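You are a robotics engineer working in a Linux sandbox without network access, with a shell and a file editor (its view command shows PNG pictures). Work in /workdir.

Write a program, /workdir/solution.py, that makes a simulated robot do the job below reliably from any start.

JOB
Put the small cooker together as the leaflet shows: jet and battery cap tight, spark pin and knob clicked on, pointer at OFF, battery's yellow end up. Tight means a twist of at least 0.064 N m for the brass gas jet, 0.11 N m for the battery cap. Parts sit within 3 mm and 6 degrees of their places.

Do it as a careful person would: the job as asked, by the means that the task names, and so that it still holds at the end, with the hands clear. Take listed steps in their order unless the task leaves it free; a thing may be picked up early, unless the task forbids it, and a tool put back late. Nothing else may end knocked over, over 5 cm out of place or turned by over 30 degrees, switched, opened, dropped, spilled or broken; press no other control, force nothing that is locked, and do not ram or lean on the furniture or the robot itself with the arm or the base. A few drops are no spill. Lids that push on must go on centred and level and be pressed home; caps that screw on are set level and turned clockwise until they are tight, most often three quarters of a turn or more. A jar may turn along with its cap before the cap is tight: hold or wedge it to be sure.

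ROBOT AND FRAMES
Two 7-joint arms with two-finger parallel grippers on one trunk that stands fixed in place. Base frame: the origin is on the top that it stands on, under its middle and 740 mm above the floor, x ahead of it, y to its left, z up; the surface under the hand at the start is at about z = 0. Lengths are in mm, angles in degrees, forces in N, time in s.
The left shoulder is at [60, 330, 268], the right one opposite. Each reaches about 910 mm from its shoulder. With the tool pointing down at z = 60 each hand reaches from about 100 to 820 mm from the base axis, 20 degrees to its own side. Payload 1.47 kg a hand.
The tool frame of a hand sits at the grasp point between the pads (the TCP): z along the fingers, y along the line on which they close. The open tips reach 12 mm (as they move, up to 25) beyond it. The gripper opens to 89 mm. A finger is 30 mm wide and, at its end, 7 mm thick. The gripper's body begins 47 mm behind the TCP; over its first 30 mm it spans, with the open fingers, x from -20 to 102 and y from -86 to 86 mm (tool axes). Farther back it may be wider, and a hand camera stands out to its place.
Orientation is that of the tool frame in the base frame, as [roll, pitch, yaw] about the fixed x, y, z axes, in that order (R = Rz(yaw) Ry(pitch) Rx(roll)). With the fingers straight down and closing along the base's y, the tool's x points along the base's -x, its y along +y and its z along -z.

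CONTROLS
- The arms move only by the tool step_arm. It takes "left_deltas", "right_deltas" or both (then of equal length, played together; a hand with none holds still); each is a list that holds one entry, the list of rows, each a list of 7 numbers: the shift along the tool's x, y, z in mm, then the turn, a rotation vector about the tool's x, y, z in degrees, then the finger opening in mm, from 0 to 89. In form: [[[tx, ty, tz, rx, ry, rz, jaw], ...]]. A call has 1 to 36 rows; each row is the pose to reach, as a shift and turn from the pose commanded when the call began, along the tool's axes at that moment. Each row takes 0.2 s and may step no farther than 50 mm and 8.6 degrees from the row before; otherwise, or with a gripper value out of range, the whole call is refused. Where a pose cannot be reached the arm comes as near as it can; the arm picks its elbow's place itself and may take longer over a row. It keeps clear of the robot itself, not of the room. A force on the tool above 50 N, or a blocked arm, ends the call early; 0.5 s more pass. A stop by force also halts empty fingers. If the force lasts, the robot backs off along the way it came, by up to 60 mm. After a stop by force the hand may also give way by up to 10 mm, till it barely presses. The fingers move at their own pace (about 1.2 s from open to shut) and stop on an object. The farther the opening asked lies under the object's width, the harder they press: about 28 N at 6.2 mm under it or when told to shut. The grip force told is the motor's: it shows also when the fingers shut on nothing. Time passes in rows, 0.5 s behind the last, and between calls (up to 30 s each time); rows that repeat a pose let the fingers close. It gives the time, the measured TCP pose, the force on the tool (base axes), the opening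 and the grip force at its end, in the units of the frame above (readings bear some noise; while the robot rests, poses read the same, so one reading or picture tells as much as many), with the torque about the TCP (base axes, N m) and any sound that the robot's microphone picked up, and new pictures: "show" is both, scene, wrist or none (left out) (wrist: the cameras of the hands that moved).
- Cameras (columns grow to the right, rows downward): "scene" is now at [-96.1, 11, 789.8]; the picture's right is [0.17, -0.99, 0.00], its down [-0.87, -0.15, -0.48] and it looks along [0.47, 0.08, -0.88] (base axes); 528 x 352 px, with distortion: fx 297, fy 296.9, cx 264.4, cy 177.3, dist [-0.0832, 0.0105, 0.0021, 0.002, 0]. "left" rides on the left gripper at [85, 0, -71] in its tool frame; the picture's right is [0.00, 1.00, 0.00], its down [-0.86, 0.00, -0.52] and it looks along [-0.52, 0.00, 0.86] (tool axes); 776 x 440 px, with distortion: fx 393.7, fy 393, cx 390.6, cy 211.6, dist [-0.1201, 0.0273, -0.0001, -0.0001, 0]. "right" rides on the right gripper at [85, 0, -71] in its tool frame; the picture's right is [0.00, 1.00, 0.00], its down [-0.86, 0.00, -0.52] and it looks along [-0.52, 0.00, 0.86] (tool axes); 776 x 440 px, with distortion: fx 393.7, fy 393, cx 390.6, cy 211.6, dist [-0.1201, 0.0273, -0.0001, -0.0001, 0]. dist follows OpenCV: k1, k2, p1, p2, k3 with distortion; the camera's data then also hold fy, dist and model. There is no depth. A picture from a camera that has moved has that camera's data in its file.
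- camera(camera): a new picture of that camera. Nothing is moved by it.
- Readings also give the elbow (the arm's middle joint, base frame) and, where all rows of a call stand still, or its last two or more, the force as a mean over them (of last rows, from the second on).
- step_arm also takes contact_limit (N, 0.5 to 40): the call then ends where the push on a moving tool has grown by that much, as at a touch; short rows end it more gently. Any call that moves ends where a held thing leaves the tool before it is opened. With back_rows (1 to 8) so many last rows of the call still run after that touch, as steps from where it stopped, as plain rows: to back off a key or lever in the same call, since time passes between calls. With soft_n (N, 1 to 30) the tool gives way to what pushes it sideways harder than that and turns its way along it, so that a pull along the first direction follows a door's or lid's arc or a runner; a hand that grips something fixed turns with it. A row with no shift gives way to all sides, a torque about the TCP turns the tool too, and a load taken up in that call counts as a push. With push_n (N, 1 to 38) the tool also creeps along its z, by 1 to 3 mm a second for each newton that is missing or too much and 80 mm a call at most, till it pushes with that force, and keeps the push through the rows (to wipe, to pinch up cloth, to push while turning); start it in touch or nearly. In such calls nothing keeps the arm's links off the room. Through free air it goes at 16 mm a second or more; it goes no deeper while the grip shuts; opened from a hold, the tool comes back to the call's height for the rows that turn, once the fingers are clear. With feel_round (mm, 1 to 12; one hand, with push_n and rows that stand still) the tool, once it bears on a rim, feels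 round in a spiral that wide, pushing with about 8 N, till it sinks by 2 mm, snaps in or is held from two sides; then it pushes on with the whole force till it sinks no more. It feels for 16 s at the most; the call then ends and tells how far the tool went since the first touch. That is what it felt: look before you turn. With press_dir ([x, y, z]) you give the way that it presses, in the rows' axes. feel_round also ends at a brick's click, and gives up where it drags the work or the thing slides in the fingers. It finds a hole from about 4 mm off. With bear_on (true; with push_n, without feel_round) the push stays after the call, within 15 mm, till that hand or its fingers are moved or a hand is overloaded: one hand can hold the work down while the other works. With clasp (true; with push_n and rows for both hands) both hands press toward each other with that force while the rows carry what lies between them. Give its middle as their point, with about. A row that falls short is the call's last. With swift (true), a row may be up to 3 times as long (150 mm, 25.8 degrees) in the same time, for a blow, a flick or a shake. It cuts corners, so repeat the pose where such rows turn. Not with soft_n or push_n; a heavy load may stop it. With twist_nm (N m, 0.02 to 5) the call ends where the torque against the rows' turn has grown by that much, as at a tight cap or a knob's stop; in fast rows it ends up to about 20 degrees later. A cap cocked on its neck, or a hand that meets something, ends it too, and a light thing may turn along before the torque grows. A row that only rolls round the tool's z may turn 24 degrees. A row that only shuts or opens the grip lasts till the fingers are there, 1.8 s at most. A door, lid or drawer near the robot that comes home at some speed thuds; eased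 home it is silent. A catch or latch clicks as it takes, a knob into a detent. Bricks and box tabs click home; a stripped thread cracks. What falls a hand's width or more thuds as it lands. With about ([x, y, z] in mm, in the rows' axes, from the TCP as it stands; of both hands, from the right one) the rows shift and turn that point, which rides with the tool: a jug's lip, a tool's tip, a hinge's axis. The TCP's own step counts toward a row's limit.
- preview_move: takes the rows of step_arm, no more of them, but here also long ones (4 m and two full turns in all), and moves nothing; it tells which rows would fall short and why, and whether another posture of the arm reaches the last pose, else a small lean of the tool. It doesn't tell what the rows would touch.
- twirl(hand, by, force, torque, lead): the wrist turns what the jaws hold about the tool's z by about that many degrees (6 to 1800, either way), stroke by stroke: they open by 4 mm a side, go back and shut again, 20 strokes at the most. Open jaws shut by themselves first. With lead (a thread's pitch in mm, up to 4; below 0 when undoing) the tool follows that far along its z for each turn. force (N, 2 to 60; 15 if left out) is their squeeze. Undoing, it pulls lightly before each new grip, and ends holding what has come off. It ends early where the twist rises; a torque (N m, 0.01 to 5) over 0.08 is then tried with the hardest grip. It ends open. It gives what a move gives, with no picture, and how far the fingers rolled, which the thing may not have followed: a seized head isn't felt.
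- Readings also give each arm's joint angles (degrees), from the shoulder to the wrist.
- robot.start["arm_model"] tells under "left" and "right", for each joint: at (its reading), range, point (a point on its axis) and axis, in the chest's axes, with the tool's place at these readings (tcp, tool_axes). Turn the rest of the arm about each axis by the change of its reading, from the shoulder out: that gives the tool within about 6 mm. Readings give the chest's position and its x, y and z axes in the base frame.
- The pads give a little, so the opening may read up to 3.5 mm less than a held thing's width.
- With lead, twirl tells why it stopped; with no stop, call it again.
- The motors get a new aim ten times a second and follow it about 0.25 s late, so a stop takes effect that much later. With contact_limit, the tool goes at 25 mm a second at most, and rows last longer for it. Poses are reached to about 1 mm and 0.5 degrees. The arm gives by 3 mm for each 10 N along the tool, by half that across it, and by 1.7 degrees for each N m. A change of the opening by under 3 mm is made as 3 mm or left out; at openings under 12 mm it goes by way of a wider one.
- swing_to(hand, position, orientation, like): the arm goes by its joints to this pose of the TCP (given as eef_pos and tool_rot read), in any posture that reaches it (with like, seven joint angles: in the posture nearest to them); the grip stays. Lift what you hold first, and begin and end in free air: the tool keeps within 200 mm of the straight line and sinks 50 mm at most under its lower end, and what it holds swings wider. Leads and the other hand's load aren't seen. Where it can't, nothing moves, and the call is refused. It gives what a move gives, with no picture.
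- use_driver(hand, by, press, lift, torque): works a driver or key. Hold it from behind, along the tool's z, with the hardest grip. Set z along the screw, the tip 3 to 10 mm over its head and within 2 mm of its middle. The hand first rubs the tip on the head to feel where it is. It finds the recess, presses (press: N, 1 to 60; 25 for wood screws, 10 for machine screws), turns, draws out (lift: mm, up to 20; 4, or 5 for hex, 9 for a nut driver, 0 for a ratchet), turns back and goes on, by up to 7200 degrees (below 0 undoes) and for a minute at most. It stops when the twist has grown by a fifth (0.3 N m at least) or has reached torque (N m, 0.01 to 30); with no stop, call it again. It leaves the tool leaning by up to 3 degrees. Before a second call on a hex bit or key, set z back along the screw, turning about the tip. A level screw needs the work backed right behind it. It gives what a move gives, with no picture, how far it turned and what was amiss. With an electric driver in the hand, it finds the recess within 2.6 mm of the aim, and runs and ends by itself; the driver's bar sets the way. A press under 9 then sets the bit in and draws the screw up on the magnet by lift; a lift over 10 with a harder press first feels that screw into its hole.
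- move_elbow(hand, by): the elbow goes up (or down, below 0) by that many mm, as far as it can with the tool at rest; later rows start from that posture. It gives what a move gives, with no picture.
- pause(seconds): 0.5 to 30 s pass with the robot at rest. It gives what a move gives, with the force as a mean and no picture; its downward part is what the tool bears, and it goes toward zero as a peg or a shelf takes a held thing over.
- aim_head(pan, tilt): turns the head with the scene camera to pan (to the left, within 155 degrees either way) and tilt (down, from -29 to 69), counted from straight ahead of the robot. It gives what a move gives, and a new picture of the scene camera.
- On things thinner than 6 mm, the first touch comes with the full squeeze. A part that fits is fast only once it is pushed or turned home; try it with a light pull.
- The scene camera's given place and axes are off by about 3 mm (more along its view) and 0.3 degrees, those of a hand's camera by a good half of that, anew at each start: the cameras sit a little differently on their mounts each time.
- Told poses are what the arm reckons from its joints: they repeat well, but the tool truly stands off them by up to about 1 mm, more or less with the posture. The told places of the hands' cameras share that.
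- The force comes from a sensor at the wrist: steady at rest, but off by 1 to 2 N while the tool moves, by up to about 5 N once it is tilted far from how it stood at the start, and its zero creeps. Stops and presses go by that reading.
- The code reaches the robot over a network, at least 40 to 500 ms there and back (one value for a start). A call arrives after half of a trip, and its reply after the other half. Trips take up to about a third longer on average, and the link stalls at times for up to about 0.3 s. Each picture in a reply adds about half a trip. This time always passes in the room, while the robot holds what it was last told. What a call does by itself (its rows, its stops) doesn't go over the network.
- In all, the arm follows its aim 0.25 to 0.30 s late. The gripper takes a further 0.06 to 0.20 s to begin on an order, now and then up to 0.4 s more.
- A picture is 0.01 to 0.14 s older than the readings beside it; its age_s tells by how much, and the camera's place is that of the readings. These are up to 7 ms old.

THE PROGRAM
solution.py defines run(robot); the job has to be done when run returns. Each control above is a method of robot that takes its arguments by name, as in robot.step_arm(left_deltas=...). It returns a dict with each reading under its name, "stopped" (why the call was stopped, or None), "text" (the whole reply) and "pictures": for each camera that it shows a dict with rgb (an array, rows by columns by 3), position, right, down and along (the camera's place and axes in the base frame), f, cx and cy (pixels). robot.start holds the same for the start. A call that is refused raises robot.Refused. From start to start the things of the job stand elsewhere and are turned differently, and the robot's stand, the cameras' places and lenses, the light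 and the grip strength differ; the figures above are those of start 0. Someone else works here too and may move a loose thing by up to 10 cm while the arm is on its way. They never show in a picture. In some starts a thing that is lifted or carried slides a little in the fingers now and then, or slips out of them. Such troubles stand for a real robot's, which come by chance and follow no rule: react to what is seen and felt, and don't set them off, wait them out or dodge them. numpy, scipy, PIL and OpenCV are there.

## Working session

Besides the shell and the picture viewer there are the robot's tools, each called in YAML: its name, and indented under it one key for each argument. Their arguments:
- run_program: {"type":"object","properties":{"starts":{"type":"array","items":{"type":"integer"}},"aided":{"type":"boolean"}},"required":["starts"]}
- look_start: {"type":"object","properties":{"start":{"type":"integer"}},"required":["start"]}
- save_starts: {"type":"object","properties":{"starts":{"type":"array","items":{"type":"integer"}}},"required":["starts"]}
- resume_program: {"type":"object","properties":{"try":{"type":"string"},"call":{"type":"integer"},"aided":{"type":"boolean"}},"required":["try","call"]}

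Start 0 reads:
t: 0.0
left_eef_pos: [361.1, 150.8, 377.7]
left_tool_rot: [179.9, 0.0, -180.0]
left_force: [0.0, 0.0, 0.0]
left_ft_torque: [0.0, 0.0, 0.0]
left_width: 88.9
left_grip_force: 0.2
left_joint angles: [62.3, -26.6, -23.2, 115.3, -10.3, 89.5, -138.6]
left_elbow: [37.0, 418.1, 551.8]
right_eef_pos: [441.7, -138.2, 281.7]
right_tool_rot: [180.0, 0.0, -180.0]
right_force: [0.0, 0.0, 0.0]
right_ft_torque: [0.0, 0.0, 0.0]
right_width: 88.9
right_grip_force: 0.0
right_joint angles: [59.5, -11.5, -30.2, 118.6, -6.0, 71.4, -148.2]
right_elbow: [76.0, -355.0, 564.1]
chest position: [-0.2, -0.0, 268.1]
chest axes: [[1.0, 0.0, 0.0], [0.0, 1.0, 0.0], [0.0, 0.0, 1.0]]
head pan, tilt: [9.8, 61.5]
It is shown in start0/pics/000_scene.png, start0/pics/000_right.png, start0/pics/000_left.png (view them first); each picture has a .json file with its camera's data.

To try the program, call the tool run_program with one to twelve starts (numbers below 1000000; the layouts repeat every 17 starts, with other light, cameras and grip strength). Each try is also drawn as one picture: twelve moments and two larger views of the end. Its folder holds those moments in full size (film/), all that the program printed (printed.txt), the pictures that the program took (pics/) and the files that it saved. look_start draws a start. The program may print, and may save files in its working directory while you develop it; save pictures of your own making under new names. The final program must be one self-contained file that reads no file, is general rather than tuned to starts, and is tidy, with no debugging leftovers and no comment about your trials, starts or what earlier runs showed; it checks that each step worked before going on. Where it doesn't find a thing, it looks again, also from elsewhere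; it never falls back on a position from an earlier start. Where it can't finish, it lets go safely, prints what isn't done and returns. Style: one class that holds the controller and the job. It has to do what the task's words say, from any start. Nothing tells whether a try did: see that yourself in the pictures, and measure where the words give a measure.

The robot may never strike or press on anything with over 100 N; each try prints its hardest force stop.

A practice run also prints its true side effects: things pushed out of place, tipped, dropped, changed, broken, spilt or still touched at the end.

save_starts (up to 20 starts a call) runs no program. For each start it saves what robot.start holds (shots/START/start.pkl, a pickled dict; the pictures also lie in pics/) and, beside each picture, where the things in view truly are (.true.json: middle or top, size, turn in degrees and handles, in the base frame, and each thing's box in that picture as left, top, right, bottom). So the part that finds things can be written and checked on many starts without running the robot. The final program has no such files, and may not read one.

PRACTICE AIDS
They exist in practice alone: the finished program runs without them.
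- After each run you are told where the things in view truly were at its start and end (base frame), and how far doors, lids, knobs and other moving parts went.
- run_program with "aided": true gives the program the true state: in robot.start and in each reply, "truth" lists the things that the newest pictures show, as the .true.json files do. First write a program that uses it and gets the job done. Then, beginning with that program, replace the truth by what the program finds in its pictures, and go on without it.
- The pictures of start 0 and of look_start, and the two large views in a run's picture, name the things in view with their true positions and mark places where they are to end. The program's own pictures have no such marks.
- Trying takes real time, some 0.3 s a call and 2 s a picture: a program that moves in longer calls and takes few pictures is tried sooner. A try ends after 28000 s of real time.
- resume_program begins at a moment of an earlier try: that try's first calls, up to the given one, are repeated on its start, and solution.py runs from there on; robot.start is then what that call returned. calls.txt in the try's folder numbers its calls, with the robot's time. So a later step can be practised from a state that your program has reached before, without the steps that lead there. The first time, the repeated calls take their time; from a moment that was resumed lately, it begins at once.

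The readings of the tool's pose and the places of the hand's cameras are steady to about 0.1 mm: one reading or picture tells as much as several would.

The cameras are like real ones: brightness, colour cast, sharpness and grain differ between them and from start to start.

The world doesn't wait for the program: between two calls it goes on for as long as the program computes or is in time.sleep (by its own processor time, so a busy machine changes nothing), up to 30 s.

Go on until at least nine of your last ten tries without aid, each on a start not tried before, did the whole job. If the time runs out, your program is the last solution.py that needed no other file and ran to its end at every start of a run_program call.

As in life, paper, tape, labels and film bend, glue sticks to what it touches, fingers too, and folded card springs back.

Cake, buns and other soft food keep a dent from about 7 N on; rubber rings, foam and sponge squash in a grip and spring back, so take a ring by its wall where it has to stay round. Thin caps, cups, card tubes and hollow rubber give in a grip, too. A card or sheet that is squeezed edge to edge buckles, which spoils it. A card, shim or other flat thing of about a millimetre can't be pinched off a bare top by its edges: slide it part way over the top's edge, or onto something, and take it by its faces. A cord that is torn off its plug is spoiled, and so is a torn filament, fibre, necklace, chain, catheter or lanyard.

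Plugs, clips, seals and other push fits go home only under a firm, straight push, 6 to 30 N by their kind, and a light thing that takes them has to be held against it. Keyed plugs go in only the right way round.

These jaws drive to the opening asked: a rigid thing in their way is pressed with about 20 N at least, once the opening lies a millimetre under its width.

```bash
cd /workdir; ls -laR . | head -50; cat start0/pics/*.json; nproc; free -g; python3 -c "import cv2, scipy, numpy; print(cv2.__version__, scipy.__version__, numpy.__version__)"
```

```text
.:
total 16
drwxr-xr-x  4 agent agent 4096 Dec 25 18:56 .
drwxr-xr-x 22 root  root  4096 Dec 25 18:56 ..
drwxr-xr-x  2 agent agent 4096 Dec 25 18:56 pics
drwxr-xr-x  3 agent agent 4096 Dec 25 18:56 start0

./pics:
total 8
drwxr-xr-x 2 agent agent 4096 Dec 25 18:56 .
drwxr-xr-x 4 agent agent 4096 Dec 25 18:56 ..

./start0:
total 12
drwxr-xr-x 3 agent agent 4096 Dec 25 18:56 .
drwxr-xr-x 4 agent agent 4096 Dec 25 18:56 ..
drwxr-xr-x 2 agent agent 4096 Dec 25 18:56 pics

./start0/pics:
total 1100
drwxr-xr-x 2 agent agent   4096 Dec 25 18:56 .
drwxr-xr-x 3 agent agent   4096 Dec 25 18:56 ..
-rw-r--r-- 1 agent agent    272 Jan  1  1970 000_left.json
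-rw-r--r-- 1 agent agent 371885 Jan  1  1970 000_left.png
-rw-r--r-- 1 agent agent    275 Jan  1  1970 000_right.json
-rw-r--r-- 1 agent agent 462501 Jan  1  1970 000_right.png
-rw-r--r-- 1 agent agent    271 Jan  1  1970 000_scene.json
-rw-r--r-- 1 agent agent 269193 Jan  1  1970 000_scene.png
{"position": [276.1, 150.1, 449.8], "right": [0.0001, 1.0, 0.0005], "down": [0.8553, -0.0003, 0.5181], "along": [0.5181, 0.0004, -0.8553], "f": 393.7, "cx": 390.6, "cy": 211.6, "fy": 393.0, "dist": [-0.1201, 0.0273, -0.0001, -0.0001, 0], "model": "radial", "age_s": 0.026}{"position": [355.9, -139.2, 351.7], "right": [0.0003, 1.0, -0.0003], "down": [0.8554, -0.0001, 0.5178], "along": [0.5178, -0.0004, -0.8554], "f": 393.7, "cx": 390.6, "cy": 211.6, "fy": 393.0, "dist": [-0.1201, 0.0273, -0.0001, -0.0001, 0], "model": "radial", "age_s": 0.031}{"position": [-96.1, 11.0, 789.8], "right": [0.1698, -0.9855, 0.0], "down": [-0.8664, -0.1493, -0.4765], "along": [0.4695, 0.0809, -0.8792], "f": 297.0, "cx": 264.4, "cy": 177.3, "fy": 296.9, "dist": [-0.0832, 0.0105, 0.0021, 0.002, 0], "model": "radial", "age_s": 0.014}2
               total        used        free      shared  buff/cache   available
Mem:               3           0           3           0           0           3
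Swap:              0           0           0
4.12.0 1.16.1 2.3.5
```

View /workdir/start0/pics/000_scene.png

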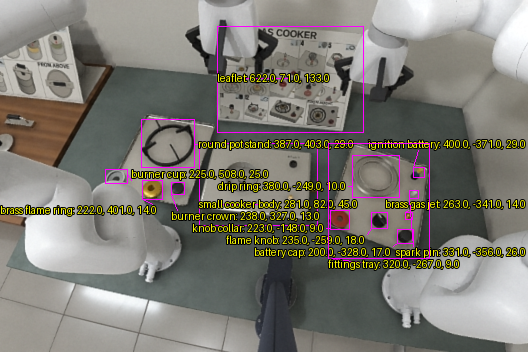

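View /workdir/start0/pics/000_right.png

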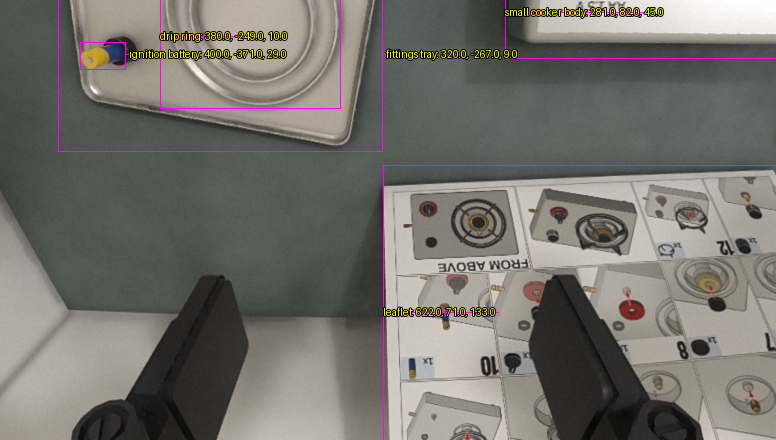

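View /workdir/start0/pics/000_left.png

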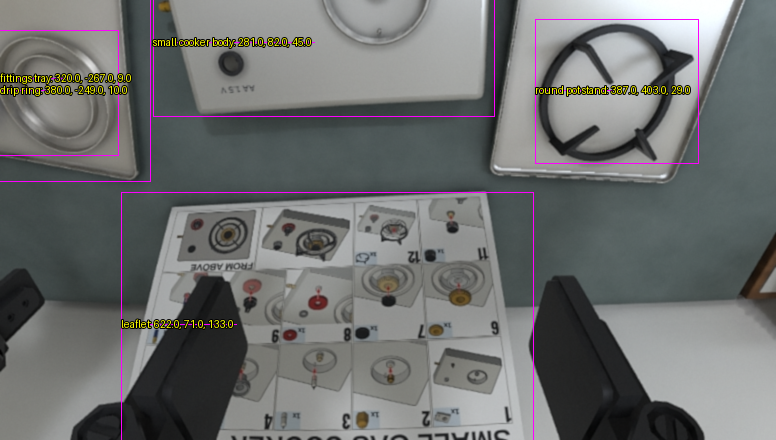

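save_starts:
  starts: [0,1,2,3,4,5,6,7,8,9,10,11,12,13,14,15,16]

```text
shots/0: start.pkl, pics/000_scene.true.json, pics/000_right.true.json, pics/000_left.true.json
shots/1: start.pkl, pics/000_scene.true.json, pics/000_right.true.json, pics/000_left.true.json
shots/2: start.pkl, pics/000_scene.true.json, pics/000_right.true.json, pics/000_left.true.json
shots/3: start.pkl, pics/000_scene.true.json, pics/000_right.true.json, pics/000_left.true.json
shots/4: start.pkl, pics/000_scene.true.json, pics/000_right.true.json, pics/000_left.true.json
shots/5: start.pkl, pics/000_scene.true.json, pics/000_right.true.json, pics/000_left.true.json
shots/6: start.pkl, pics/000_scene.true.json, pics/000_right.true.json, pics/000_left.true.json
shots/7: start.pkl, pics/000_scene.true.json, pics/000_right.true.json, pics/000_left.true.json
shots/8: start.pkl, pics/000_scene.true.json, pics/000_right.true.json, pics/000_left.true.json
shots/9: start.pkl, pics/000_scene.true.json, pics/000_right.true.json, pics/000_left.true.json
shots/10: start.pkl, pics/000_scene.true.json, pics/000_right.true.json, pics/000_left.true.json
shots/11: start.pkl, pics/000_scene.true.json, pics/000_right.true.json, pics/000_left.true.json
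shots/12: start.pkl, pics/000_scene.true.json, pics/000_right.true.json, pics/000_left.true.json
shots/13: start.pkl, pics/000_scene.true.json, pics/000_right.true.json, pics/000_left.true.json
shots/14: start.pkl, pics/000_scene.true.json, pics/000_right.true.json, pics/000_left.true.json
shots/15: start.pkl, pics/000_scene.true.json, pics/000_right.true.json, pics/000_left.true.json
shots/16: start.pkl, pics/000_scene.true.json, pics/000_right.true.json, pics/000_left.true.json
```

```bash
cd /workdir; ls -R shots | head -30; cat shots/0/pics/*scene*.true.json
```

```text
shots:
0
1
10
11
12
13
14
15
16
2
3
4
5
6
7
8
9

shots/0:
pics
start.pkl

shots/0/pics:
000_left.json
000_left.png
000_left.true.json
000_right.json
000_right.png
000_right.true.json
{"time_s": 0.0, "things": [{"name": "small cooker body", "centre": [281.0, 82.0, 45.0], "size": [315.0, 210.0, 90.0], "yaw": -87.0, "tilt": 0, "foot_top_z": [0.0, 90.0], "box": [199, 143, 317, 225]}, {"name": "burner cup", "centre": [225.0, 508.0, 25.0], "size": [58.0, 58.0, 41.0], "yaw": -27.0, "tilt": 0, "foot_top_z": [4.0, 45.0], "box": [105, 169, 127, 183]}, {"name": "drip ring", "centre": [380.0, -249.0, 10.0], "size": [140.0, 140.0, 12.0], "yaw": -102.0, "tilt": 0, "foot_top_z": [4.0, 16.0], "box": [352, 155, 399, 197]}, {"name": "brass flame ring", "centre": [222.0, 401.0, 14.0], "size": [58.0, 58.0, 19.0], "yaw": 79.0, "tilt": 2, "foot_top_z": [4.0, 25.0], "box": [142, 180, 162, 199]}, {"name": "burner crown", "centre": [238.0, 327.0, 13.0], "size": [38.0, 38.0, 17.0], "yaw": -92.0, "tilt": 0, "foot_top_z": [4.0, 21.0], "box": [171, 182, 184, 194]}, {"name": "round pot stand", "centre": [387.0, 403.0, 29.0], "size": [160.0, 160.0, 50.0], "yaw": -92.0, "tilt": 0, "foot_top_z": [4.0, 54.0], "box": [141, 119, 194,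 167]}, {"name": "knob collar", "centre": [223.0, -148.0, 9.0], "size": [52.0, 52.0, 9.0], "yaw": -176.0, "tilt": 0, "foot_top_z": [4.0, 13.0], "box": [330, 210, 349, 229]}, {"name": "ignition battery", "centre": [400.0, -371.0, 29.0], "size": [14.0, 14.0, 50.0], "yaw": -102.0, "tilt": 0, "foot_top_z": [4.0, 54.0], "box": [413, 167, 424, 177]}, {"name": "brass gas jet", "centre": [263.0, -341.0, 14.0], "size": [15.0, 17.0, 19.0], "yaw": 78.0, "tilt": 0, "foot_top_z": [4.0, 23.0], "box": [405, 212, 412, 219]}, {"name": "spark pin", "centre": [331.0, -356.0, 26.0], "size": [12.0, 12.0, 43.0], "yaw": 78.0, "tilt": 0, "foot_top_z": [4.0, 47.0], "box": [409, 190, 418, 198]}, {"name": "flame knob", "centre": [235.0, -259.0, 18.0], "size": [38.0, 38.0, 27.0], "yaw": -52.0, "tilt": 0, "foot_top_z": [4.0, 31.0], "box": [371, 212, 387, 228]}, {"name": "battery cap", "centre": [200.0, -328.0, 17.0], "size": [33.0, 33.0, 25.0], "yaw": 78.0, "tilt": 0, "foot_top_z": [4.0, 29.0], "box": [397, 229, 413, 243]}, {"name": "fittings tray", "centre": [320.0, -267.0, 9.0], "size": [250.0, 300.0, 18.0], "yaw": -102.0, "tilt": 0, "foot_top_z": [0.0, 18.0], "box": [328, 143, 429, 258]}, {"name": "leaflet", "centre": [622.0, 71.0, 133.0], "size": [420.0, 193.0, 265.0], "yaw": -87.0, "tilt": 0, "foot_top_z": [0.0, 265.0], "box": [217, 26, 363, 132]}]}
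```

```bash
cd /workdir; cat > /tmp/m.py <<'E'
import pickle, numpy as np, cv2, json
s=pickle.load(open('shots/0/start.pkl','rb'))
for k,v in s.items():
    if k=='pictures':
        for c,p in v.items(): print(c,{a:(b if a!='rgb' else b.shape) for a,b in p.items()})
    else: print(k,':',v)
ims=[]
for i in range(17):
    s=pickle.load(open(f'shots/{i}/start.pkl','rb'))
    im=s['pictures']['scene']['rgb'][:,:,::-1].copy()
    cv2.putText(im,str(i),(5,20),0,0.7,(0,0,255),2)
    ims.append(im)
    print(i,im.shape,s['pictures']['left']['rgb'].shape, s['left_eef_pos'],s['right_eef_pos'],s['head pan, tilt'], s['pictures']['scene']['position'])
ims.append(ims[0]*0)
for k in range(2):
    cv2.imwrite(f'/tmp/sheet{k}.png',np.vstack([np.hstack(ims[k*9+r*3:k*9+r*3+3]) for r in range(3)]))
E
python3 /tmp/m.py
```

```text
stopped : None
text : t: 0.0
left_eef_pos: [361.1, 150.8, 377.7]
left_tool_rot: [179.9, 0.0, -180.0]
left_force: [0.0, 0.0, 0.0]
left_ft_torque: [0.0, 0.0, 0.0]
left_width: 88.9
left_grip_force: 0.2
left_joint angles: [62.3, -26.6, -23.2, 115.3, -10.3, 89.5, -138.6]
left_elbow: [37.0, 418.1, 551.8]
right_eef_pos: [441.7, -138.2, 281.7]
right_tool_rot: [180.0, 0.0, -180.0]
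right_force: [0.0, 0.0, 0.0]
right_ft_torque: [0.0, 0.0, 0.0]
right_width: 88.9
right_grip_force: 0.0
right_joint angles: [59.5, -11.5, -30.2, 118.6, -6.0, 71.4, -148.2]
right_elbow: [76.0, -355.0, 564.1]
chest position: [-0.2, -0.0, 268.1]
chest axes: [[1.0, 0.0, 0.0], [0.0, 1.0, 0.0], [0.0, 0.0, 1.0]]
head pan, tilt: [9.8, 61.5]
t : 0.0
left_eef_pos : [361.1, 150.8, 377.7]
left_tool_rot : [179.9, 0.0, -180.0]
left_force : [0.0, 0.0, 0.0]
left_ft_torque : [0.0, 0.0, 0.0]
left_width : 88.9
left_grip_force : 0.2
left_joint angles : [62.3, -26.6, -23.2, 115.3, -10.3, 89.5, -138.6]
left_elbow : [37.0, 418.1, 551.8]
right_eef_pos : [441.7, -138.2, 281.7]
right_tool_rot : [180.0, 0.0, -180.0]
right_force : [0.0, 0.0, 0.0]
right_ft_torque : [0.0, 0.0, 0.0]
right_width : 88.9
right_grip_force : 0.0
right_joint angles : [59.5, -11.5, -30.2, 118.6, -6.0, 71.4, -148.2]
right_elbow : [76.0, -355.0, 564.1]
chest position : [-0.2, -0.0, 268.1]
chest axes : [[1.0, 0.0, 0.0], [0.0, 1.0, 0.0], [0.0, 0.0, 1.0]]
head pan, tilt : [9.8, 61.5]
scene {'position': array([-96.1,  11. , 789.8]), 'right': array([ 0.1698, -0.9855,  0.    ]), 'down': array([-0.8664, -0.1493, -0.4765]), 'along': array([ 0.4695,  0.0809, -0.8792]), 'f': 297.0, 'cx': 264.4, 'cy': 177.3, 'fy': 296.9, 'dist': array([-0.0832,  0.0105,  0.0021,  0.002 ,  0.    ]), 'model': 'radial', 'age_s': 0.014, 'rgb': (352, 528, 3)}
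right {'position': array([ 355.9, -139.2,  351.7]), 'right': array([ 3.e-04,  1.e+00, -3.e-04]), 'down': array([ 8.554e-01, -1.000e-04,  5.178e-01]), 'along': array([ 5.178e-01, -4.000e-04, -8.554e-01]), 'f': 393.7, 'cx': 390.6, 'cy': 211.6, 'fy': 393.0, 'dist': array([-1.201e-01,  2.730e-02, -1.000e-04, -1.000e-04,  0.000e+00]), 'model': 'radial', 'age_s': 0.031, 'rgb': (440, 776, 3)}
left {'position': array([276.1, 150.1, 449.8]), 'right': array([1.e-04, 1.e+00, 5.e-04]), 'down': array([ 8.553e-01, -3.000e-04,  5.181e-01]), 'along': array([ 5.181e-01,  4.000e-04, -8.553e-01]), 'f': 393.7, 'cx': 390.6, 'cy': 211.6, 'fy': 393.0, 'dist': array([-1.201e-01,  2.730e-02, -1.000e-04, -1.000e-04,  0.000e+00]), 'model': 'radial', 'age_s': 0.026, 'rgb': (440, 776, 3)}
arm_model : {'left': {'at': [62.26, -26.59, -23.22, 115.25, -10.25, 89.5, -138.64], 'range': [[-175.0, 175.0], [-116.0, 118.0], [-175.0, 175.0], [-3.0, 181.0], [-175.0, 175.0], [-95.0, 178.0], [-175.0, 175.0]], 'point': [[60.0, 330.0, 0.0], [60.0, 330.0, 0.0], [-1.0, 446.1, 262.1], [37.4, 417.5, 283.6], [304.0, 200.9, 356.7], [304.0, 200.9, 356.7], [361.0, 150.9, 259.6]], 'axis': [[0.0, 0.0, -1.0], [0.8851, 0.4654, 0.0], [0.2083, -0.3961, -0.8943], [0.6493, 0.7398, -0.1765], [-0.7504, 0.6609, 0.0095], [0.661, 0.7504, 0.0016], [-0.0005, -0.0017, 1.0]], 'slides': [False, False, False, False, False, False, False], 'tcp': [361.1, 151.1, 109.8], 'tool_axes': [[-1.0, 0.0003, -0.0005], [0.0003, 1.0, 0.0017], [0.0005, 0.0017, -1.0]]}, 'right': {'at': [59.49, -11.46, -30.17, 118.56, -6.02, 71.44, -148.24], 'range': [[-175.0, 175.0], [-116.0, 118.0], [-175.0, 175.0], [-3.0, 181.0], [-175.0, 175.0], [-95.0, 178.0], [-175.0, 175.0]], 'point': [[60.0, -330.0, 0.0], [60.0, -330.0, 0.0], [30.4, -380.1, 287.2], [75.8, -355.2, 296.2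], [377.0, -178.4, 260.5], [377.0, -178.4, 260.5], [441.7, -138.4, 163.6]], 'axis': [[0.0, 0.0, 1.0], [-0.8615, 0.5077, 0.0], [-0.1009, -0.1712, 0.9801], [-0.4948, 0.8633, 0.0998], [0.8064, 0.4989, -0.3176], [-0.526, 0.8505, 0.0004], [0.0003, 0.0007, -1.0]], 'slides': [False, False, False, False, False, False, False], 'tcp': [441.8, -138.3, 13.8], 'tool_axes': [[-1.0, 0.0004, -0.0003], [0.0004, 1.0, 0.0007], [0.0003, 0.0007, -1.0]]}}
0 (352, 528, 3) (440, 776, 3) [361.1, 150.8, 377.7] [441.7, -138.2, 281.7] [9.8, 61.5] [-96.1  11.  789.8]Traceback (most recent call last):
  File "/tmp/m.py", line 13, in <module>
    print(i,im.shape,s['pictures']['left']['rgb'].shape, s['left_eef_pos'],s['right_eef_pos'],s['head pan, tilt'], s['pictures']['scene']['position'])
                                                                                              ~^^^^^^^^^^^^^^^^^^
KeyError: 'head pan, tilt'
```

```bash
cd /workdir; cat > /tmp/m.py <<'E'
import pickle, numpy as np, cv2, json
ims=[]
for i in range(17):
    s=pickle.load(open(f'shots/{i}/start.pkl','rb'))
    im=s['pictures']['scene']['rgb'][:,:,::-1].copy()
    cv2.putText(im,str(i),(5,20),0,0.7,(0,0,255),2)
    ims.append(im)
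    print(i,im.shape,s['pictures']['left']['rgb'].shape, s['left_eef_pos'],s['right_eef_pos'],s.get('head pan, tilt'), s['pictures']['scene']['position'], s['pictures']['scene']['along'], s['chest position'])
    if i==1: print(s['text'])
ims.append(ims[0]*0)
for k in range(2):
    cv2.imwrite(f'/tmp/sheet{k}.png',np.vstack([np.hstack(ims[k*9+r*3:k*9+r*3+3]) for r in range(3)]))
for i in range(17):
    th={}
    for c in ['scene','left','right']:
        for t in json.load(open(f'shots/{i}/pics/000_{c}.true.json'))['things']: th[t['name']]=t
    print('---',i)
    for n in sorted(th):
        t=th[n]; print('  ',n,t['centre'],t['size'],t['yaw'],t['tilt'],t['foot_top_z'],{k:v for k,v in t.items() if k not in('name','centre','size','yaw','tilt','foot_top_z','box')}) if i<4 else None
E
python3 /tmp/m.py
```

```text
0 (352, 528, 3) (440, 776, 3) [361.1, 150.8, 377.7] [441.7, -138.2, 281.7] [9.8, 61.5] [-96.1  11.  789.8] [ 0.4695  0.0809 -0.8792] [-0.2, -0.0, 268.1]
1 (352, 528, 3) (440, 776, 3) [345.2, 308.4, 379.9] [385.6, -67.6, 301.3] None [-715.2  984.5 1373. ] [ 0.5071 -0.4848 -0.7126] [-0.0, 0.1, 267.8]
t: 0.0
left_eef_pos: [345.2, 308.4, 379.9]
left_tool_rot: [180.0, 0.0, -180.0]
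left_force: [0.0, 0.0, 0.0]
left_ft_torque: [0.0, 0.0, 0.0]
left_width: 88.9
left_grip_force: 0.0
left_joint angles: [66.3, -49.9, -34.1, 121.7, -25.9, 101.6, -142.8]
left_elbow: [7.9, 520.9, 490.1]
right_eef_pos: [385.6, -67.6, 301.3]
right_tool_rot: [180.0, 0.0, -179.9]
right_force: [0.0, 0.0, 0.0]
right_ft_torque: [0.0, 0.0, 0.0]
right_width: 88.9
right_grip_force: 0.1
right_joint angles: [41.3, -11.8, -2.2, 117.4, -0.5, 74.4, -140.8]
right_elbow: [55.1, -337.2, 566.0]
chest position: [-0.0, 0.1, 267.8]
chest axes: [[1.0, 0.0004, 0.0], [-0.0004, 1.0, 0.0], [0.0, 0.0, 1.0]]
2 (352, 528, 3) (440, 776, 3) [362.5, 147.8, 345.5] [407.7, -218.5, 299.2] None [ -80.  -382.4  982. ] [ 0.3667  0.3556 -0.8597] [0.2, 0.0, 268.1]
3 (352, 528, 3) (440, 776, 3) [462.9, -13.9, 302.0] [315.7, -430.6, 378.2] None [-103.3 -351.4 1449.7] [ 0.2149  0.1817 -0.9596] [0.1, -0.0, 268.2]
4 (352, 528, 3) (440, 776, 3) [419.5, 195.4, 295.0] [360.8, -151.9, 311.5] None [-956.7 1375.3 1482.6] [ 0.5499 -0.5648 -0.6153] [0.1, -0.1, 267.8]
5 (352, 528, 3) (440, 776, 3) [385.1, 256.0, 352.2] [366.2, -139.0, 346.7] None [ 77.1 927.7 721.4] [ 0.1964 -0.7227 -0.6627] [0.1, 0.0, 267.9]
6 (352, 528, 3) (440, 776, 3) [345.3, 308.4, 338.1] [388.9, -44.9, 311.3] None [-100.8  168.1 1049. ] [ 0.388  -0.0443 -0.9206] [0.1, -0.0, 268.1]
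7 (352, 528, 3) (440, 776, 3) [361.4, 150.4, 376.4] [438.1, -148.3, 291.5] None [-29.  878.5 673.3] [ 0.3084 -0.7106 -0.6324] [0.1, 0.0, 268.0]
8 (352, 528, 3) (440, 776, 3) [379.3, 96.7, 293.8] [469.1, -402.9, 281.2] None [ -67.3  158.6 1129.3] [ 0.3023 -0.2526 -0.9191] [0.0, 0.1, 267.9]
9 (352, 528, 3) (440, 776, 3) [358.3, 429.2, 333.3] [462.7, -16.6, 309.1] None [ -77.   279.7 1485.9] [ 0.1507 -0.0761 -0.9856] [0.1, 0.1, 268.0]
10 (352, 528, 3) (440, 776, 3) [319.3, -25.6, 382.8] [66.4, -623.6, 305.3] None [   7.1 -404.8 1103.9] [ 0.2338  0.2159 -0.948 ] [0.0, -0.0, 268.0]
11 (352, 528, 3) (440, 776, 3) [384.7, -73.3, 356.1] [66.2, -623.5, 377.1] None [ -48.2 -364.3 1117.6] [ 0.2824  0.165  -0.945 ] [-0.0, 0.0, 268.0]
12 (352, 528, 3) (440, 776, 3) [390.5, 248.6, 348.5] [361.5, -152.0, 330.8] None [-263.1  598.7  805.6] [ 0.4477 -0.5237 -0.7248] [0.2, 0.0, 268.0]
13 (352, 528, 3) (440, 776, 3) [462.7, -0.4, 335.9] [66.0, -624.0, 280.2] None [  49.7 -148.7 1184.6] [ 1.502e-01  7.000e-04 -9.887e-01] [0.0, 0.1, 268.1]
14 (352, 528, 3) (440, 776, 3) [430.2, 403.7, 314.7] [462.5, -2.4, 305.3] None [  -2.4  194.2 1198.3] [ 0.1376 -0.0227 -0.9902] [-0.1, -0.1, 268.1]
15 (352, 528, 3) (440, 776, 3) [365.2, 142.2, 363.9] [368.5, -131.3, 350.4] None [ -14.6 -129.8 1087.1] [ 0.2686  0.1449 -0.9523] [0.1, 0.1, 268.1]
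16 (352, 528, 3) (440, 776, 3) [507.7, 85.7, 316.3] [450.6, -404.1, 294.6] None [-864.  1282.8  550.1] [ 0.6424 -0.7257 -0.2463] [0.0, -0.0, 267.9]
--- 0
   battery cap [200.0, -328.0, 17.0] [33.0, 33.0, 25.0] 78.0 0 [4.0, 29.0] {}
   brass flame ring [222.0, 401.0, 14.0] [58.0, 58.0, 19.0] 79.0 2 [4.0, 25.0] {}
   brass gas jet [263.0, -341.0, 14.0] [15.0, 17.0, 19.0] 78.0 0 [4.0, 23.0] {}
   burner crown [238.0, 327.0, 13.0] [38.0, 38.0, 17.0] -92.0 0 [4.0, 21.0] {}
   burner cup [225.0, 508.0, 25.0] [58.0, 58.0, 41.0] -27.0 0 [4.0, 45.0] {}
   drip ring [380.0, -249.0, 10.0] [140.0, 140.0, 12.0] -102.0 0 [4.0, 16.0] {}
   fittings tray [320.0, -267.0, 9.0] [250.0, 300.0, 18.0] -102.0 0 [0.0, 18.0] {}
   flame knob [235.0, -259.0, 18.0] [38.0, 38.0, 27.0] -52.0 0 [4.0, 31.0] {}
   ignition battery [400.0, -371.0, 29.0] [14.0, 14.0, 50.0] -102.0 0 [4.0, 54.0] {}
   knob collar [223.0, -148.0, 9.0] [52.0, 52.0, 9.0] -176.0 0 [4.0, 13.0] {}
   leaflet [622.0, 71.0, 133.0] [420.0, 193.0, 265.0] -87.0 0 [0.0, 265.0] {}
   round pot stand [387.0, 403.0, 29.0] [160.0, 160.0, 50.0] -92.0 0 [4.0, 54.0] {}
   small cooker body [281.0, 82.0, 45.0] [315.0, 210.0, 90.0] -87.0 0 [0.0, 90.0] {}
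   spark pin [331.0, -356.0, 26.0] [12.0, 12.0, 43.0] 78.0 0 [4.0, 47.0] {}
--- 1
   battery cap [180.0, -282.0, 17.0] [33.0, 33.0, 25.0] 93.0 0 [4.0, 29.0] {}
   brass flame ring [181.0, 435.0, 14.0] [58.0, 58.0, 19.0] 69.0 2 [3.0, 25.0] {}
   burner crown [203.0, 358.0, 13.0] [38.0, 38.0, 17.0] -90.0 0 [4.0, 21.0] {}
   burner cup [161.0, 584.0, 21.0] [58.0, 58.0, 41.0] -49.0 0 [0.0, 41.0] {}
   burner tray [303.0, 440.0, 7.0] [250.0, 300.0, 13.0] -90.0 0 [0.0, 13.0] {}
   drip ring [334.0, -160.0, 10.0] [140.0, 140.0, 12.0] -87.0 0 [4.0, 16.0] {}
   fittings tray [281.0, -192.0, 9.0] [250.0, 300.0, 18.0] -87.0 0 [0.0, 18.0] {}
   flame knob [196.0, -206.0, 18.0] [38.0, 38.0, 27.0] -37.0 0 [4.0, 31.0] {}
   ignition battery [385.0, -272.0, 29.0] [14.0, 14.0, 50.0] -87.0 0 [4.0, 54.0] {}
   knob collar [195.0, -115.0, 9.0] [52.0, 52.0, 9.0] -81.0 0 [4.0, 13.0] {}
   leaflet [576.0, 82.0, 133.0] [420.0, 193.0, 265.0] -89.0 0 [0.0, 265.0] {}
   round pot stand [348.0, 440.0, 29.0] [160.0, 160.0, 50.0] -90.0 0 [4.0, 54.0] {}
   small cooker body [282.0, 131.0, 45.0] [315.0, 210.0, 90.0] -84.0 0 [0.0, 90.0] {}
   spark pin [315.0, -276.0, 26.0] [12.0, 12.0, 43.0] 93.0 0 [4.0, 47.0] {}
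--- 2
   battery cap [248.0, -375.0, 17.0] [33.0, 33.0, 25.0] 90.0 0 [4.0, 29.0] {}
   brass flame ring [235.0, 361.0, 14.0] [58.0, 58.0, 19.0] -80.0 0 [4.0, 23.0] {}
   brass gas jet [313.0, -375.0, 14.0] [15.0, 17.0, 19.0] 90.0 0 [4.0, 23.0] {}
   burner crown [247.0, 288.0, 13.0] [38.0, 38.0, 17.0] -80.0 0 [4.0, 21.0] {}
   burner cup [146.0, 473.0, 21.0] [58.0, 58.0, 41.0] 136.0 0 [0.0, 41.0] {}
   burner tray [332.0, 386.0, 7.0] [250.0, 300.0, 13.0] -80.0 0 [0.0, 13.0] {}
   drip ring [408.0, -260.0, 10.0] [140.0, 140.0, 12.0] -90.0 0 [4.0, 16.0] {}
   fittings tray [353.0, -290.0, 9.0] [250.0, 300.0, 18.0] -90.0 0 [0.0, 18.0] {}
   flame knob [238.0, -297.0, 18.0] [38.0, 38.0, 27.0] -106.0 0 [4.0, 31.0] {}
   ignition battery [453.0, -375.0, 29.0] [14.0, 14.0, 50.0] -90.0 0 [4.0, 54.0] {}
   knob collar [232.0, -213.0, 9.0] [52.0, 52.0, 9.0] 165.0 0 [4.0, 13.0] {}
   leaflet [627.0, 60.0, 133.0] [420.0, 193.0, 265.0] -91.0 0 [0.0, 265.0] {}
   round pot stand [376.0, 393.0, 29.0] [160.0, 160.0, 50.0] -80.0 0 [4.0, 54.0] {}
   small cooker body [303.0, 30.0, 45.0] [315.0, 210.0, 90.0] -12.0 0 [0.0, 90.0] {}
   spark pin [383.0, -375.0, 26.0] [12.0, 12.0, 43.0] 90.0 0 [4.0, 47.0] {}
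--- 3
   battery cap [215.0, -527.0, 17.0] [33.0, 33.0, 25.0] 84.0 0 [4.0, 29.0] {}
   brass flame ring [218.0, 339.0, 12.0] [58.0, 58.0, 19.0] 40.0 7 [-2.0, 27.0] {}
   brass gas jet [279.0, -533.0, 14.0] [15.0, 17.0, 19.0] 84.0 0 [4.0, 23.0] {}
   burner crown [253.0, 108.0, 13.0] [38.0, 38.0, 17.0] -90.0 0 [4.0, 21.0] {}
   burner cup [132.0, 210.0, 21.0] [58.0, 58.0, 41.0] 166.0 0 [0.0, 41.0] {}
   burner tray [353.0, 190.0, 7.0] [250.0, 300.0, 13.0] -90.0 0 [0.0, 13.0] {}
   drip ring [385.0, -427.0, 10.0] [140.0, 140.0, 12.0] -96.0 0 [4.0, 16.0] {}
   fittings tray [327.0, -452.0, 9.0] [250.0, 300.0, 18.0] -96.0 0 [0.0, 18.0] {}
   flame knob [242.0, -454.0, 18.0] [38.0, 38.0, 27.0] -46.0 0 [4.0, 31.0] {}
   ignition battery [419.0, -546.0, 29.0] [14.0, 14.0, 50.0] -96.0 0 [4.0, 54.0] {}
   knob collar [250.0, -372.0, 9.0] [52.0, 52.0, 9.0] -96.0 0 [4.0, 13.0] {}
   leaflet [616.0, -114.0, 133.0] [420.0, 193.0, 265.0] -90.0 0 [0.0, 265.0] {}
   round pot stand [398.0, 190.0, 29.0] [160.0, 160.0, 50.0] -90.0 0 [4.0, 54.0] {}
   small cooker body [285.0, -123.0, 45.0] [315.0, 210.0, 90.0] -93.0 0 [0.0, 90.0] {}
   spark pin [349.0, -540.0, 26.0] [12.0, 12.0, 43.0] 84.0 0 [4.0, 47.0] {}
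--- 4
--- 5
--- 6
--- 7
--- 8
--- 9
--- 10
--- 11
--- 12
--- 13
--- 14
--- 15
--- 16
```

View /tmp/sheet0.png

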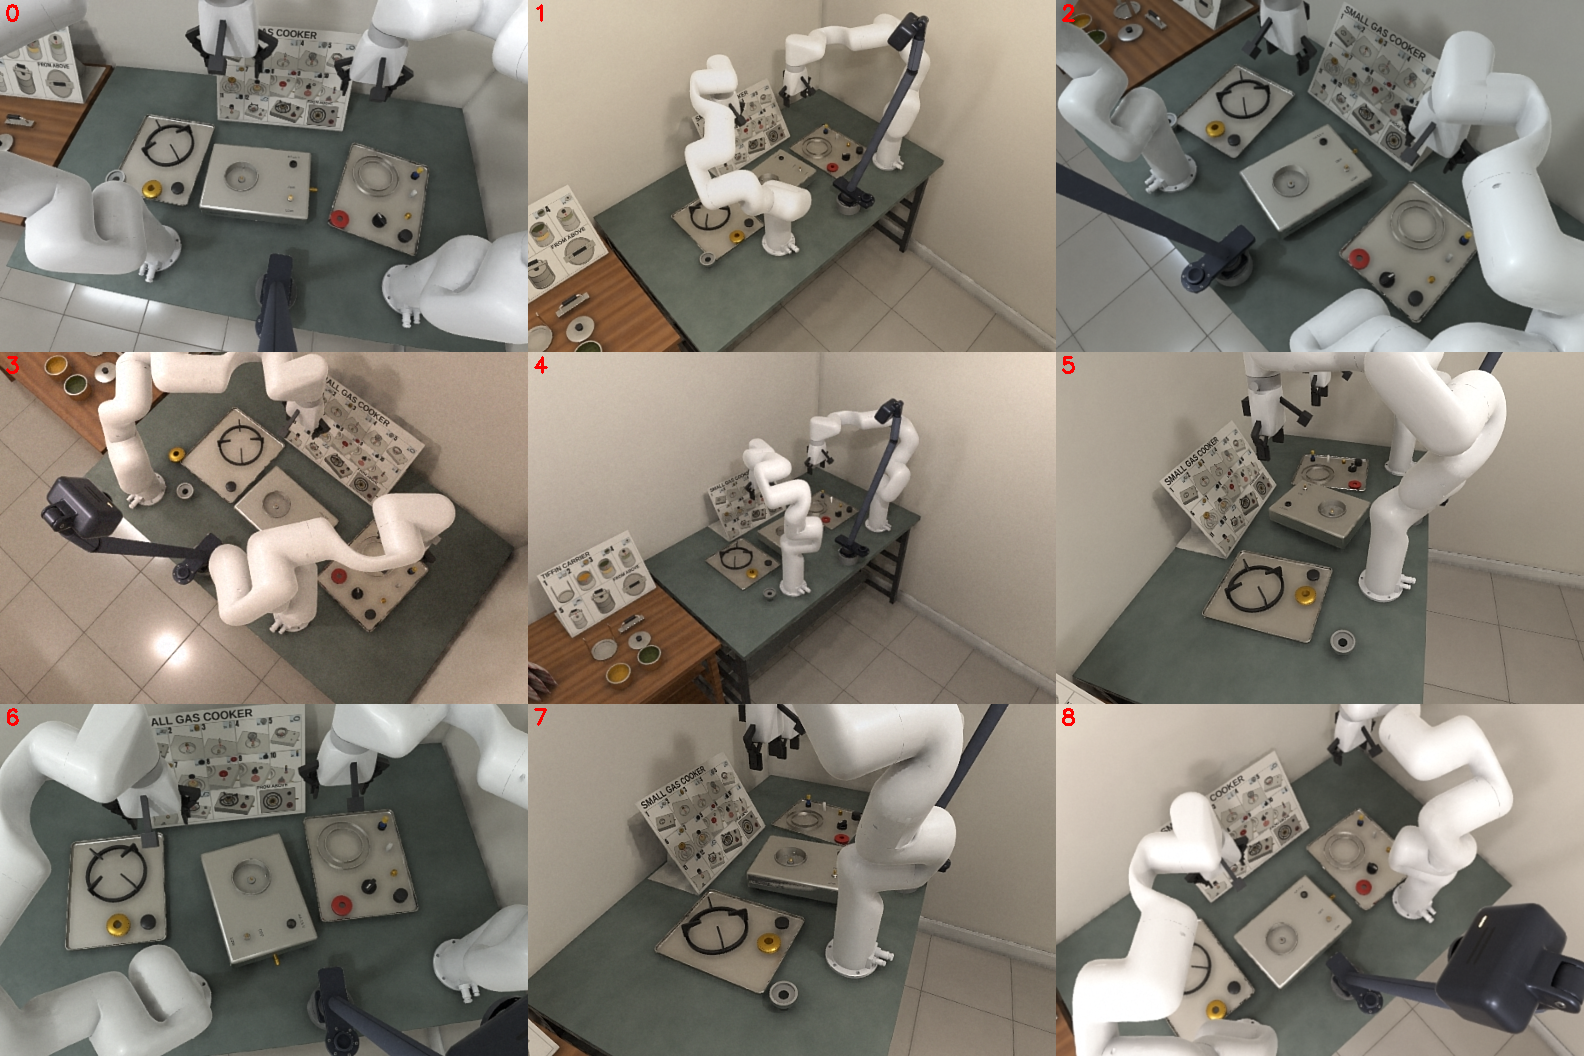

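View /tmp/sheet1.png

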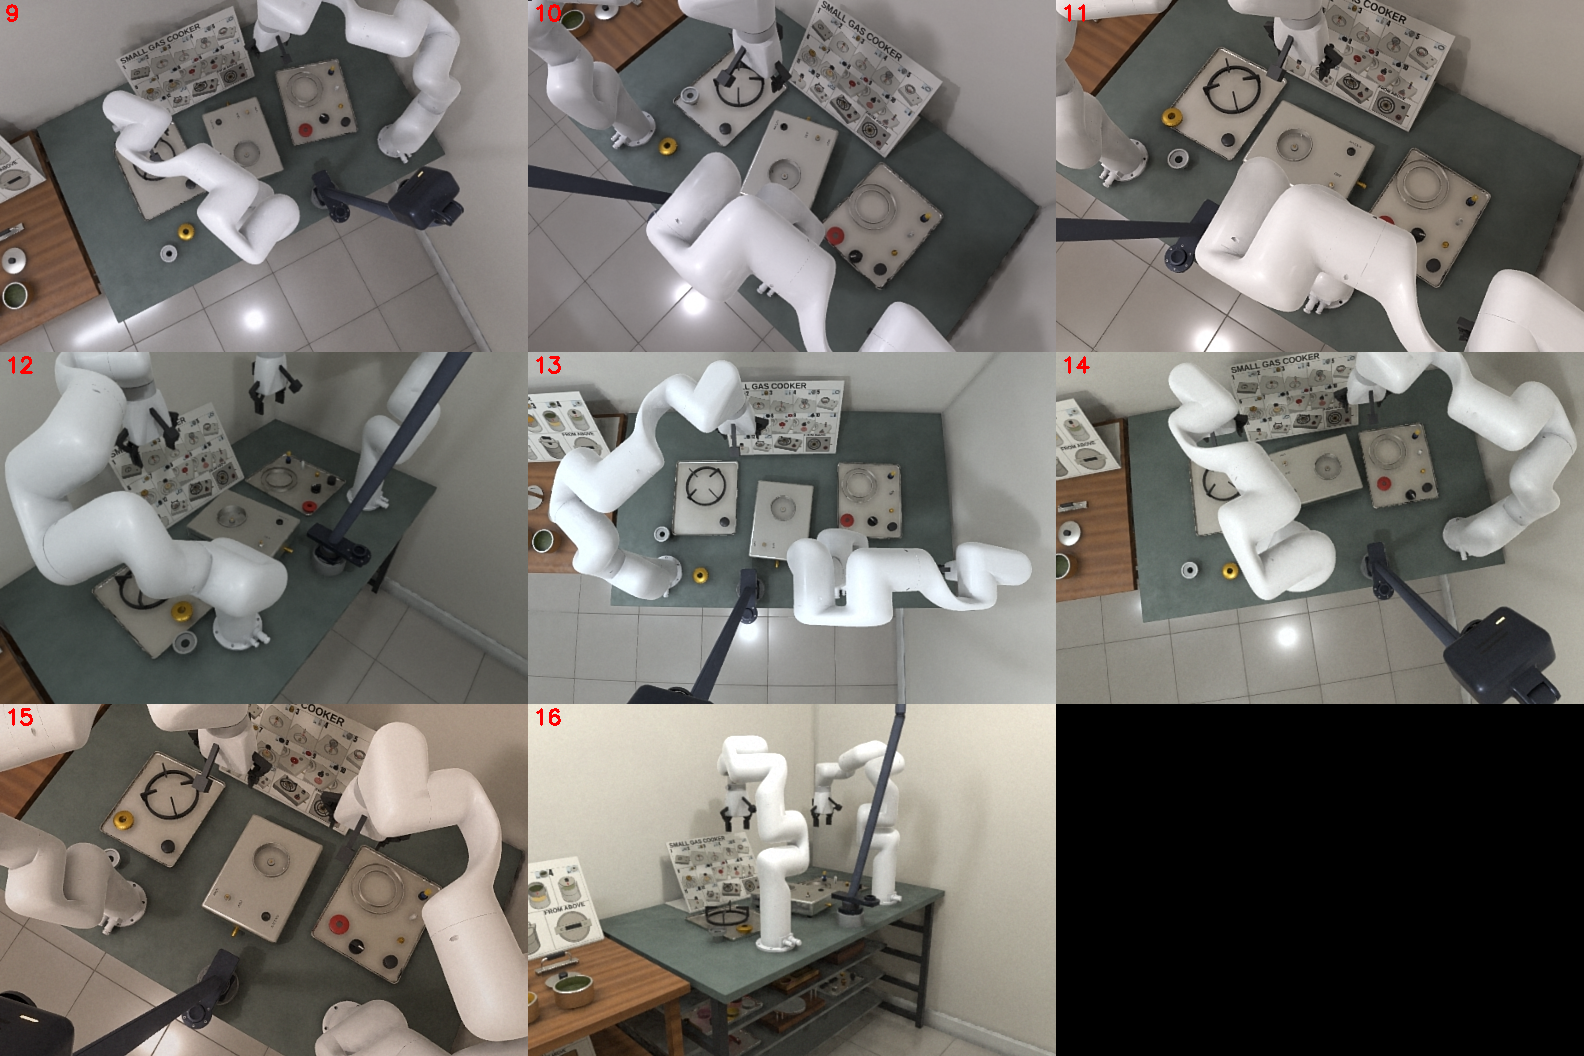

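```bash
cd /workdir; cat > /tmp/m.py <<'E'
import pickle, numpy as np, cv2, json
names=['small cooker body','burner tray','burner cup','brass flame ring','burner crown','round pot stand','fittings tray','drip ring','knob collar','flame knob','battery cap','brass gas jet','spark pin','ignition battery','leaflet']
T=[]
for i in range(17):
    th={}
    for c in ['scene','left','right']:
        for t in json.load(open(f'shots/{i}/pics/000_{c}.true.json'))['things']: th[t['name']]=t
    T.append(th)
    print(i,[n for n in th if n not in names])
for n in names:
    print(n, '|', ' '.join(f"{i}:({t[n]['centre'][0]:.0f},{t[n]['centre'][1]:.0f},{t[n]['centre'][2]:.0f};{t[n]['yaw']:.0f}{'t%d'%t[n]['tilt'] if t[n]['tilt'] else ''})" for i,t in enumerate(T) if n in t))
E
python3 /tmp/m.py
```

```text
0 []
1 []
2 []
3 []
4 []
5 []
6 []
7 []
8 []
9 []
10 []
11 []
12 []
13 []
14 []
15 []
16 []
small cooker body | 0:(281,82,45;-87) 1:(282,131,45;-84) 2:(303,30,45;-12) 3:(285,-123,45;-93) 4:(320,66,45;-93) 5:(312,97,45;-15) 6:(262,134,45;-170) 7:(261,97,45;-173) 8:(215,16,45;-86) 9:(307,177,45;-7) 10:(308,-127,45;22) 11:(315,-132,45;-89) 12:(248,85,45;-171) 13:(237,-111,45;174) 14:(357,166,45;97) 15:(277,29,45;-179) 16:(274,-15,45;-170)
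burner tray | 1:(303,440,7;-90) 2:(332,386,7;-80) 3:(353,190,7;-90) 4:(353,390,7;-90) 5:(353,440,7;-90) 6:(353,490,7;-90) 7:(353,390,7;-90) 8:(299,348,7;-90) 9:(353,490,7;-90) 10:(353,190,7;-90) 11:(353,190,7;-90) 12:(297,405,7;-90) 13:(353,190,7;-90) 14:(353,490,7;-90) 15:(353,390,7;-90) 16:(319,278,7;-94)
burner cup | 0:(225,508,25;-27) 1:(161,584,21;-49) 2:(146,473,21;136) 3:(132,210,21;166) 4:(84,458,21;-104) 5:(124,553,21;-43) 7:(155,509,21;98) 9:(62,579,21;-17) 10:(253,268,25;-90) 11:(132,184,21;-163) 12:(113,455,21;-172) 13:(202,342,21;-89) 14:(85,641,21;64) 15:(142,420,21;-5) 16:(222,435,21;137)
brass flame ring | 0:(222,401,14;79t2) 1:(181,435,14;69t2) 2:(235,361,14;-80) 3:(218,339,12;40t7) 4:(255,412,14;26) 5:(253,432,14;-90) 6:(253,482,14;-90) 7:(253,382,14;-90) 8:(180,342,14;150t2) 9:(106,497,10;-90) 10:(87,200,10;180) 11:(230,289,15;-102t4) 12:(197,398,14;-90) 13:(49,194,10;169) 14:(62,506,10;-178) 15:(261,464,14;67) 16:(219,319,14;-73)
burner crown | 0:(238,327,13;-92) 1:(203,358,13;-90) 2:(247,288,13;-80) 3:(253,108,13;-90) 4:(253,308,13;-90) 5:(253,358,13;-90) 6:(253,408,13;-90) 7:(253,308,13;-90) 8:(200,265,13;-90) 9:(253,408,13;-90) 10:(253,108,13;-90) 11:(253,108,13;-90) 13:(253,108,13;-90) 15:(253,308,13;-90)
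round pot stand | 0:(387,403,29;-92) 1:(348,440,29;-90) 2:(376,393,29;-80) 3:(398,190,29;-90) 4:(398,390,29;-90) 5:(398,440,29;-90) 6:(398,490,29;-90) 7:(398,390,29;-90) 8:(344,348,29;-90) 9:(398,490,29;-90) 10:(398,190,29;-90) 11:(398,190,29;-90) 12:(342,405,29;-90) 13:(398,190,29;-90) 14:(398,490,29;-90) 15:(398,390,29;-90) 16:(364,275,29;-94)
fittings tray | 0:(320,-267,9;-102) 1:(281,-192,9;-87) 2:(353,-290,9;-90) 3:(327,-452,9;-96) 4:(353,-240,9;-90) 5:(335,-215,9;-85) 6:(353,-140,9;-90) 7:(345,-241,9;-96) 8:(278,-311,9;-89) 9:(326,-142,9;-104) 12:(303,-240,9;-90) 13:(344,-454,9;-91) 14:(353,-157,9;-90) 15:(362,-276,9;-93) 16:(350,-338,9;-91)
drip ring | 0:(380,-249,10;-102) 1:(334,-160,10;-87) 2:(408,-260,10;-90) 3:(385,-427,10;-96) 4:(408,-210,10;-90) 5:(387,-180,10;-85) 6:(408,-110,10;-90) 7:(402,-216,10;-96) 8:(332,-280,10;-89) 9:(387,-126,10;-104) 10:(372,-394,10;74) 11:(412,-417,10;-103) 12:(358,-210,10;-90) 13:(403,-415,10;-118) 14:(408,-126,10;-90) 15:(419,-249,10;-93) 16:(406,-308,10;-91)
knob collar | 0:(223,-148,9;-176) 1:(195,-115,9;-81) 2:(232,-213,9;165) 3:(250,-372,9;-96) 4:(289,-166,9;-113) 5:(222,-142,9;87) 6:(242,-74,9;-1) 7:(236,-148,9;135) 8:(192,-240,9;-89) 9:(244,-54,9;-149) 10:(231,-370,9;102) 11:(259,-381,9;-94) 12:(182,-160,9;24) 13:(262,-364,9;20) 14:(289,-90,9;48) 15:(281,-200,9;-93)
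flame knob | 0:(235,-259,18;-52) 1:(196,-206,18;-37) 2:(238,-297,18;-106) 3:(242,-454,18;-46) 4:(268,-250,18;-40) 5:(254,-255,18;13) 6:(283,-152,18;39) 7:(260,-229,18;-30) 8:(223,-306,18;100) 9:(251,-136,18;-54) 10:(224,-450,18;49) 11:(279,-467,18;-168) 12:(218,-250,18;-40) 13:(258,-462,18;-41) 14:(231,-178,18;108) 15:(249,-263,18;173)
battery cap | 0:(200,-328,17;78) 1:(180,-282,17;93) 2:(248,-375,17;90) 3:(215,-527,17;84) 4:(248,-325,17;90) 5:(238,-309,17;95) 6:(248,-225,17;90) 7:(232,-315,17;84) 9:(204,-199,17;76) 10:(243,-525,17;88) 11:(228,-536,17;86) 12:(198,-325,17;90) 13:(236,-536,17;89) 14:(249,-242,17;90) 15:(253,-356,17;87)
brass gas jet | 0:(263,-341,14;78) 2:(313,-375,14;90) 3:(279,-533,14;84) 4:(313,-325,14;90) 5:(302,-303,14;95) 6:(313,-225,14;90) 8:(239,-396,14;91) 10:(308,-527,14;88) 11:(293,-541,14;86) 12:(263,-325,14;90) 13:(301,-538,14;89) 15:(318,-359,14;87)
spark pin | 0:(331,-356,26;78) 1:(315,-276,26;93) 2:(383,-375,26;90) 3:(349,-540,26;84) 4:(383,-325,26;90) 5:(372,-297,26;95) 6:(383,-225,26;90) 7:(366,-328,26;84) 8:(309,-396,26;91) 10:(378,-529,26;88) 11:(362,-546,26;86) 12:(333,-325,26;90) 13:(371,-540,26;89) 14:(384,-242,26;90) 15:(388,-362,26;87) 16:(379,-423,26;89)
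ignition battery | 0:(400,-371,29;-102) 1:(385,-272,29;-87) 2:(453,-375,29;-90) 3:(419,-546,29;-96) 4:(453,-325,29;-90) 5:(442,-291,29;-85) 6:(453,-225,29;-90) 7:(435,-335,29;-96) 8:(379,-395,29;-89) 9:(402,-249,29;-104) 10:(448,-531,29;-92) 11:(432,-551,29;-94) 12:(403,-325,29;-90) 13:(441,-541,29;-91) 14:(454,-241,29;-90) 15:(458,-366,29;-93) 16:(449,-424,29;-91)
leaflet | 0:(622,71,133;-87) 1:(576,82,133;-89) 2:(627,60,133;-91) 3:(616,-114,133;-90) 4:(621,118,133;-91) 5:(628,145,133;-91) 6:(618,185,133;-90) 7:(618,85,133;-90) 8:(570,-36,133;-88) 9:(619,225,133;-90) 10:(618,-115,133;-90) 11:(628,-103,133;-89) 12:(571,72,133;-92) 13:(629,-113,133;-89) 14:(626,173,133;-89) 15:(624,100,133;-92) 16:(620,114,133;-92)
```

look_start:
  start: 6

```text
t: 0.0
left_eef_pos: [345.3, 308.4, 338.1]
left_tool_rot: [180.0, 0.0, -179.9]
left_force: [0.0, 0.0, 0.0]
left_ft_torque: [0.0, 0.0, 0.0]
left_width: 88.7
left_grip_force: 0.0
left_joint angles: [62.0, -51.1, -34.8, 129.8, -26.5, 95.1, -144.0]
left_elbow: [-8.0, 521.0, 486.1]
right_eef_pos: [388.9, -44.9, 311.3]
right_tool_rot: [-179.9, 0.0, -180.0]
right_force: [0.0, 0.0, 0.0]
right_ft_torque: [0.0, 0.0, 0.0]
right_width: 88.7
right_grip_force: 0.1
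right_joint angles: [36.9, -8.5, 3.7, 112.5, 0.5, 76.2, -139.5]
right_elbow: [64.8, -322.0, 565.9]
chest position: [0.1, -0.0, 268.1]
chest axes: [[1.0, 0.0004, 0.0], [-0.0004, 1.0, 0.0], [0.0, 0.0, 1.0]]
pictures: runs/002_start6/pics/000_scene.png, runs/002_start6/pics/000_right.png, runs/002_start6/pics/000_left.png
```

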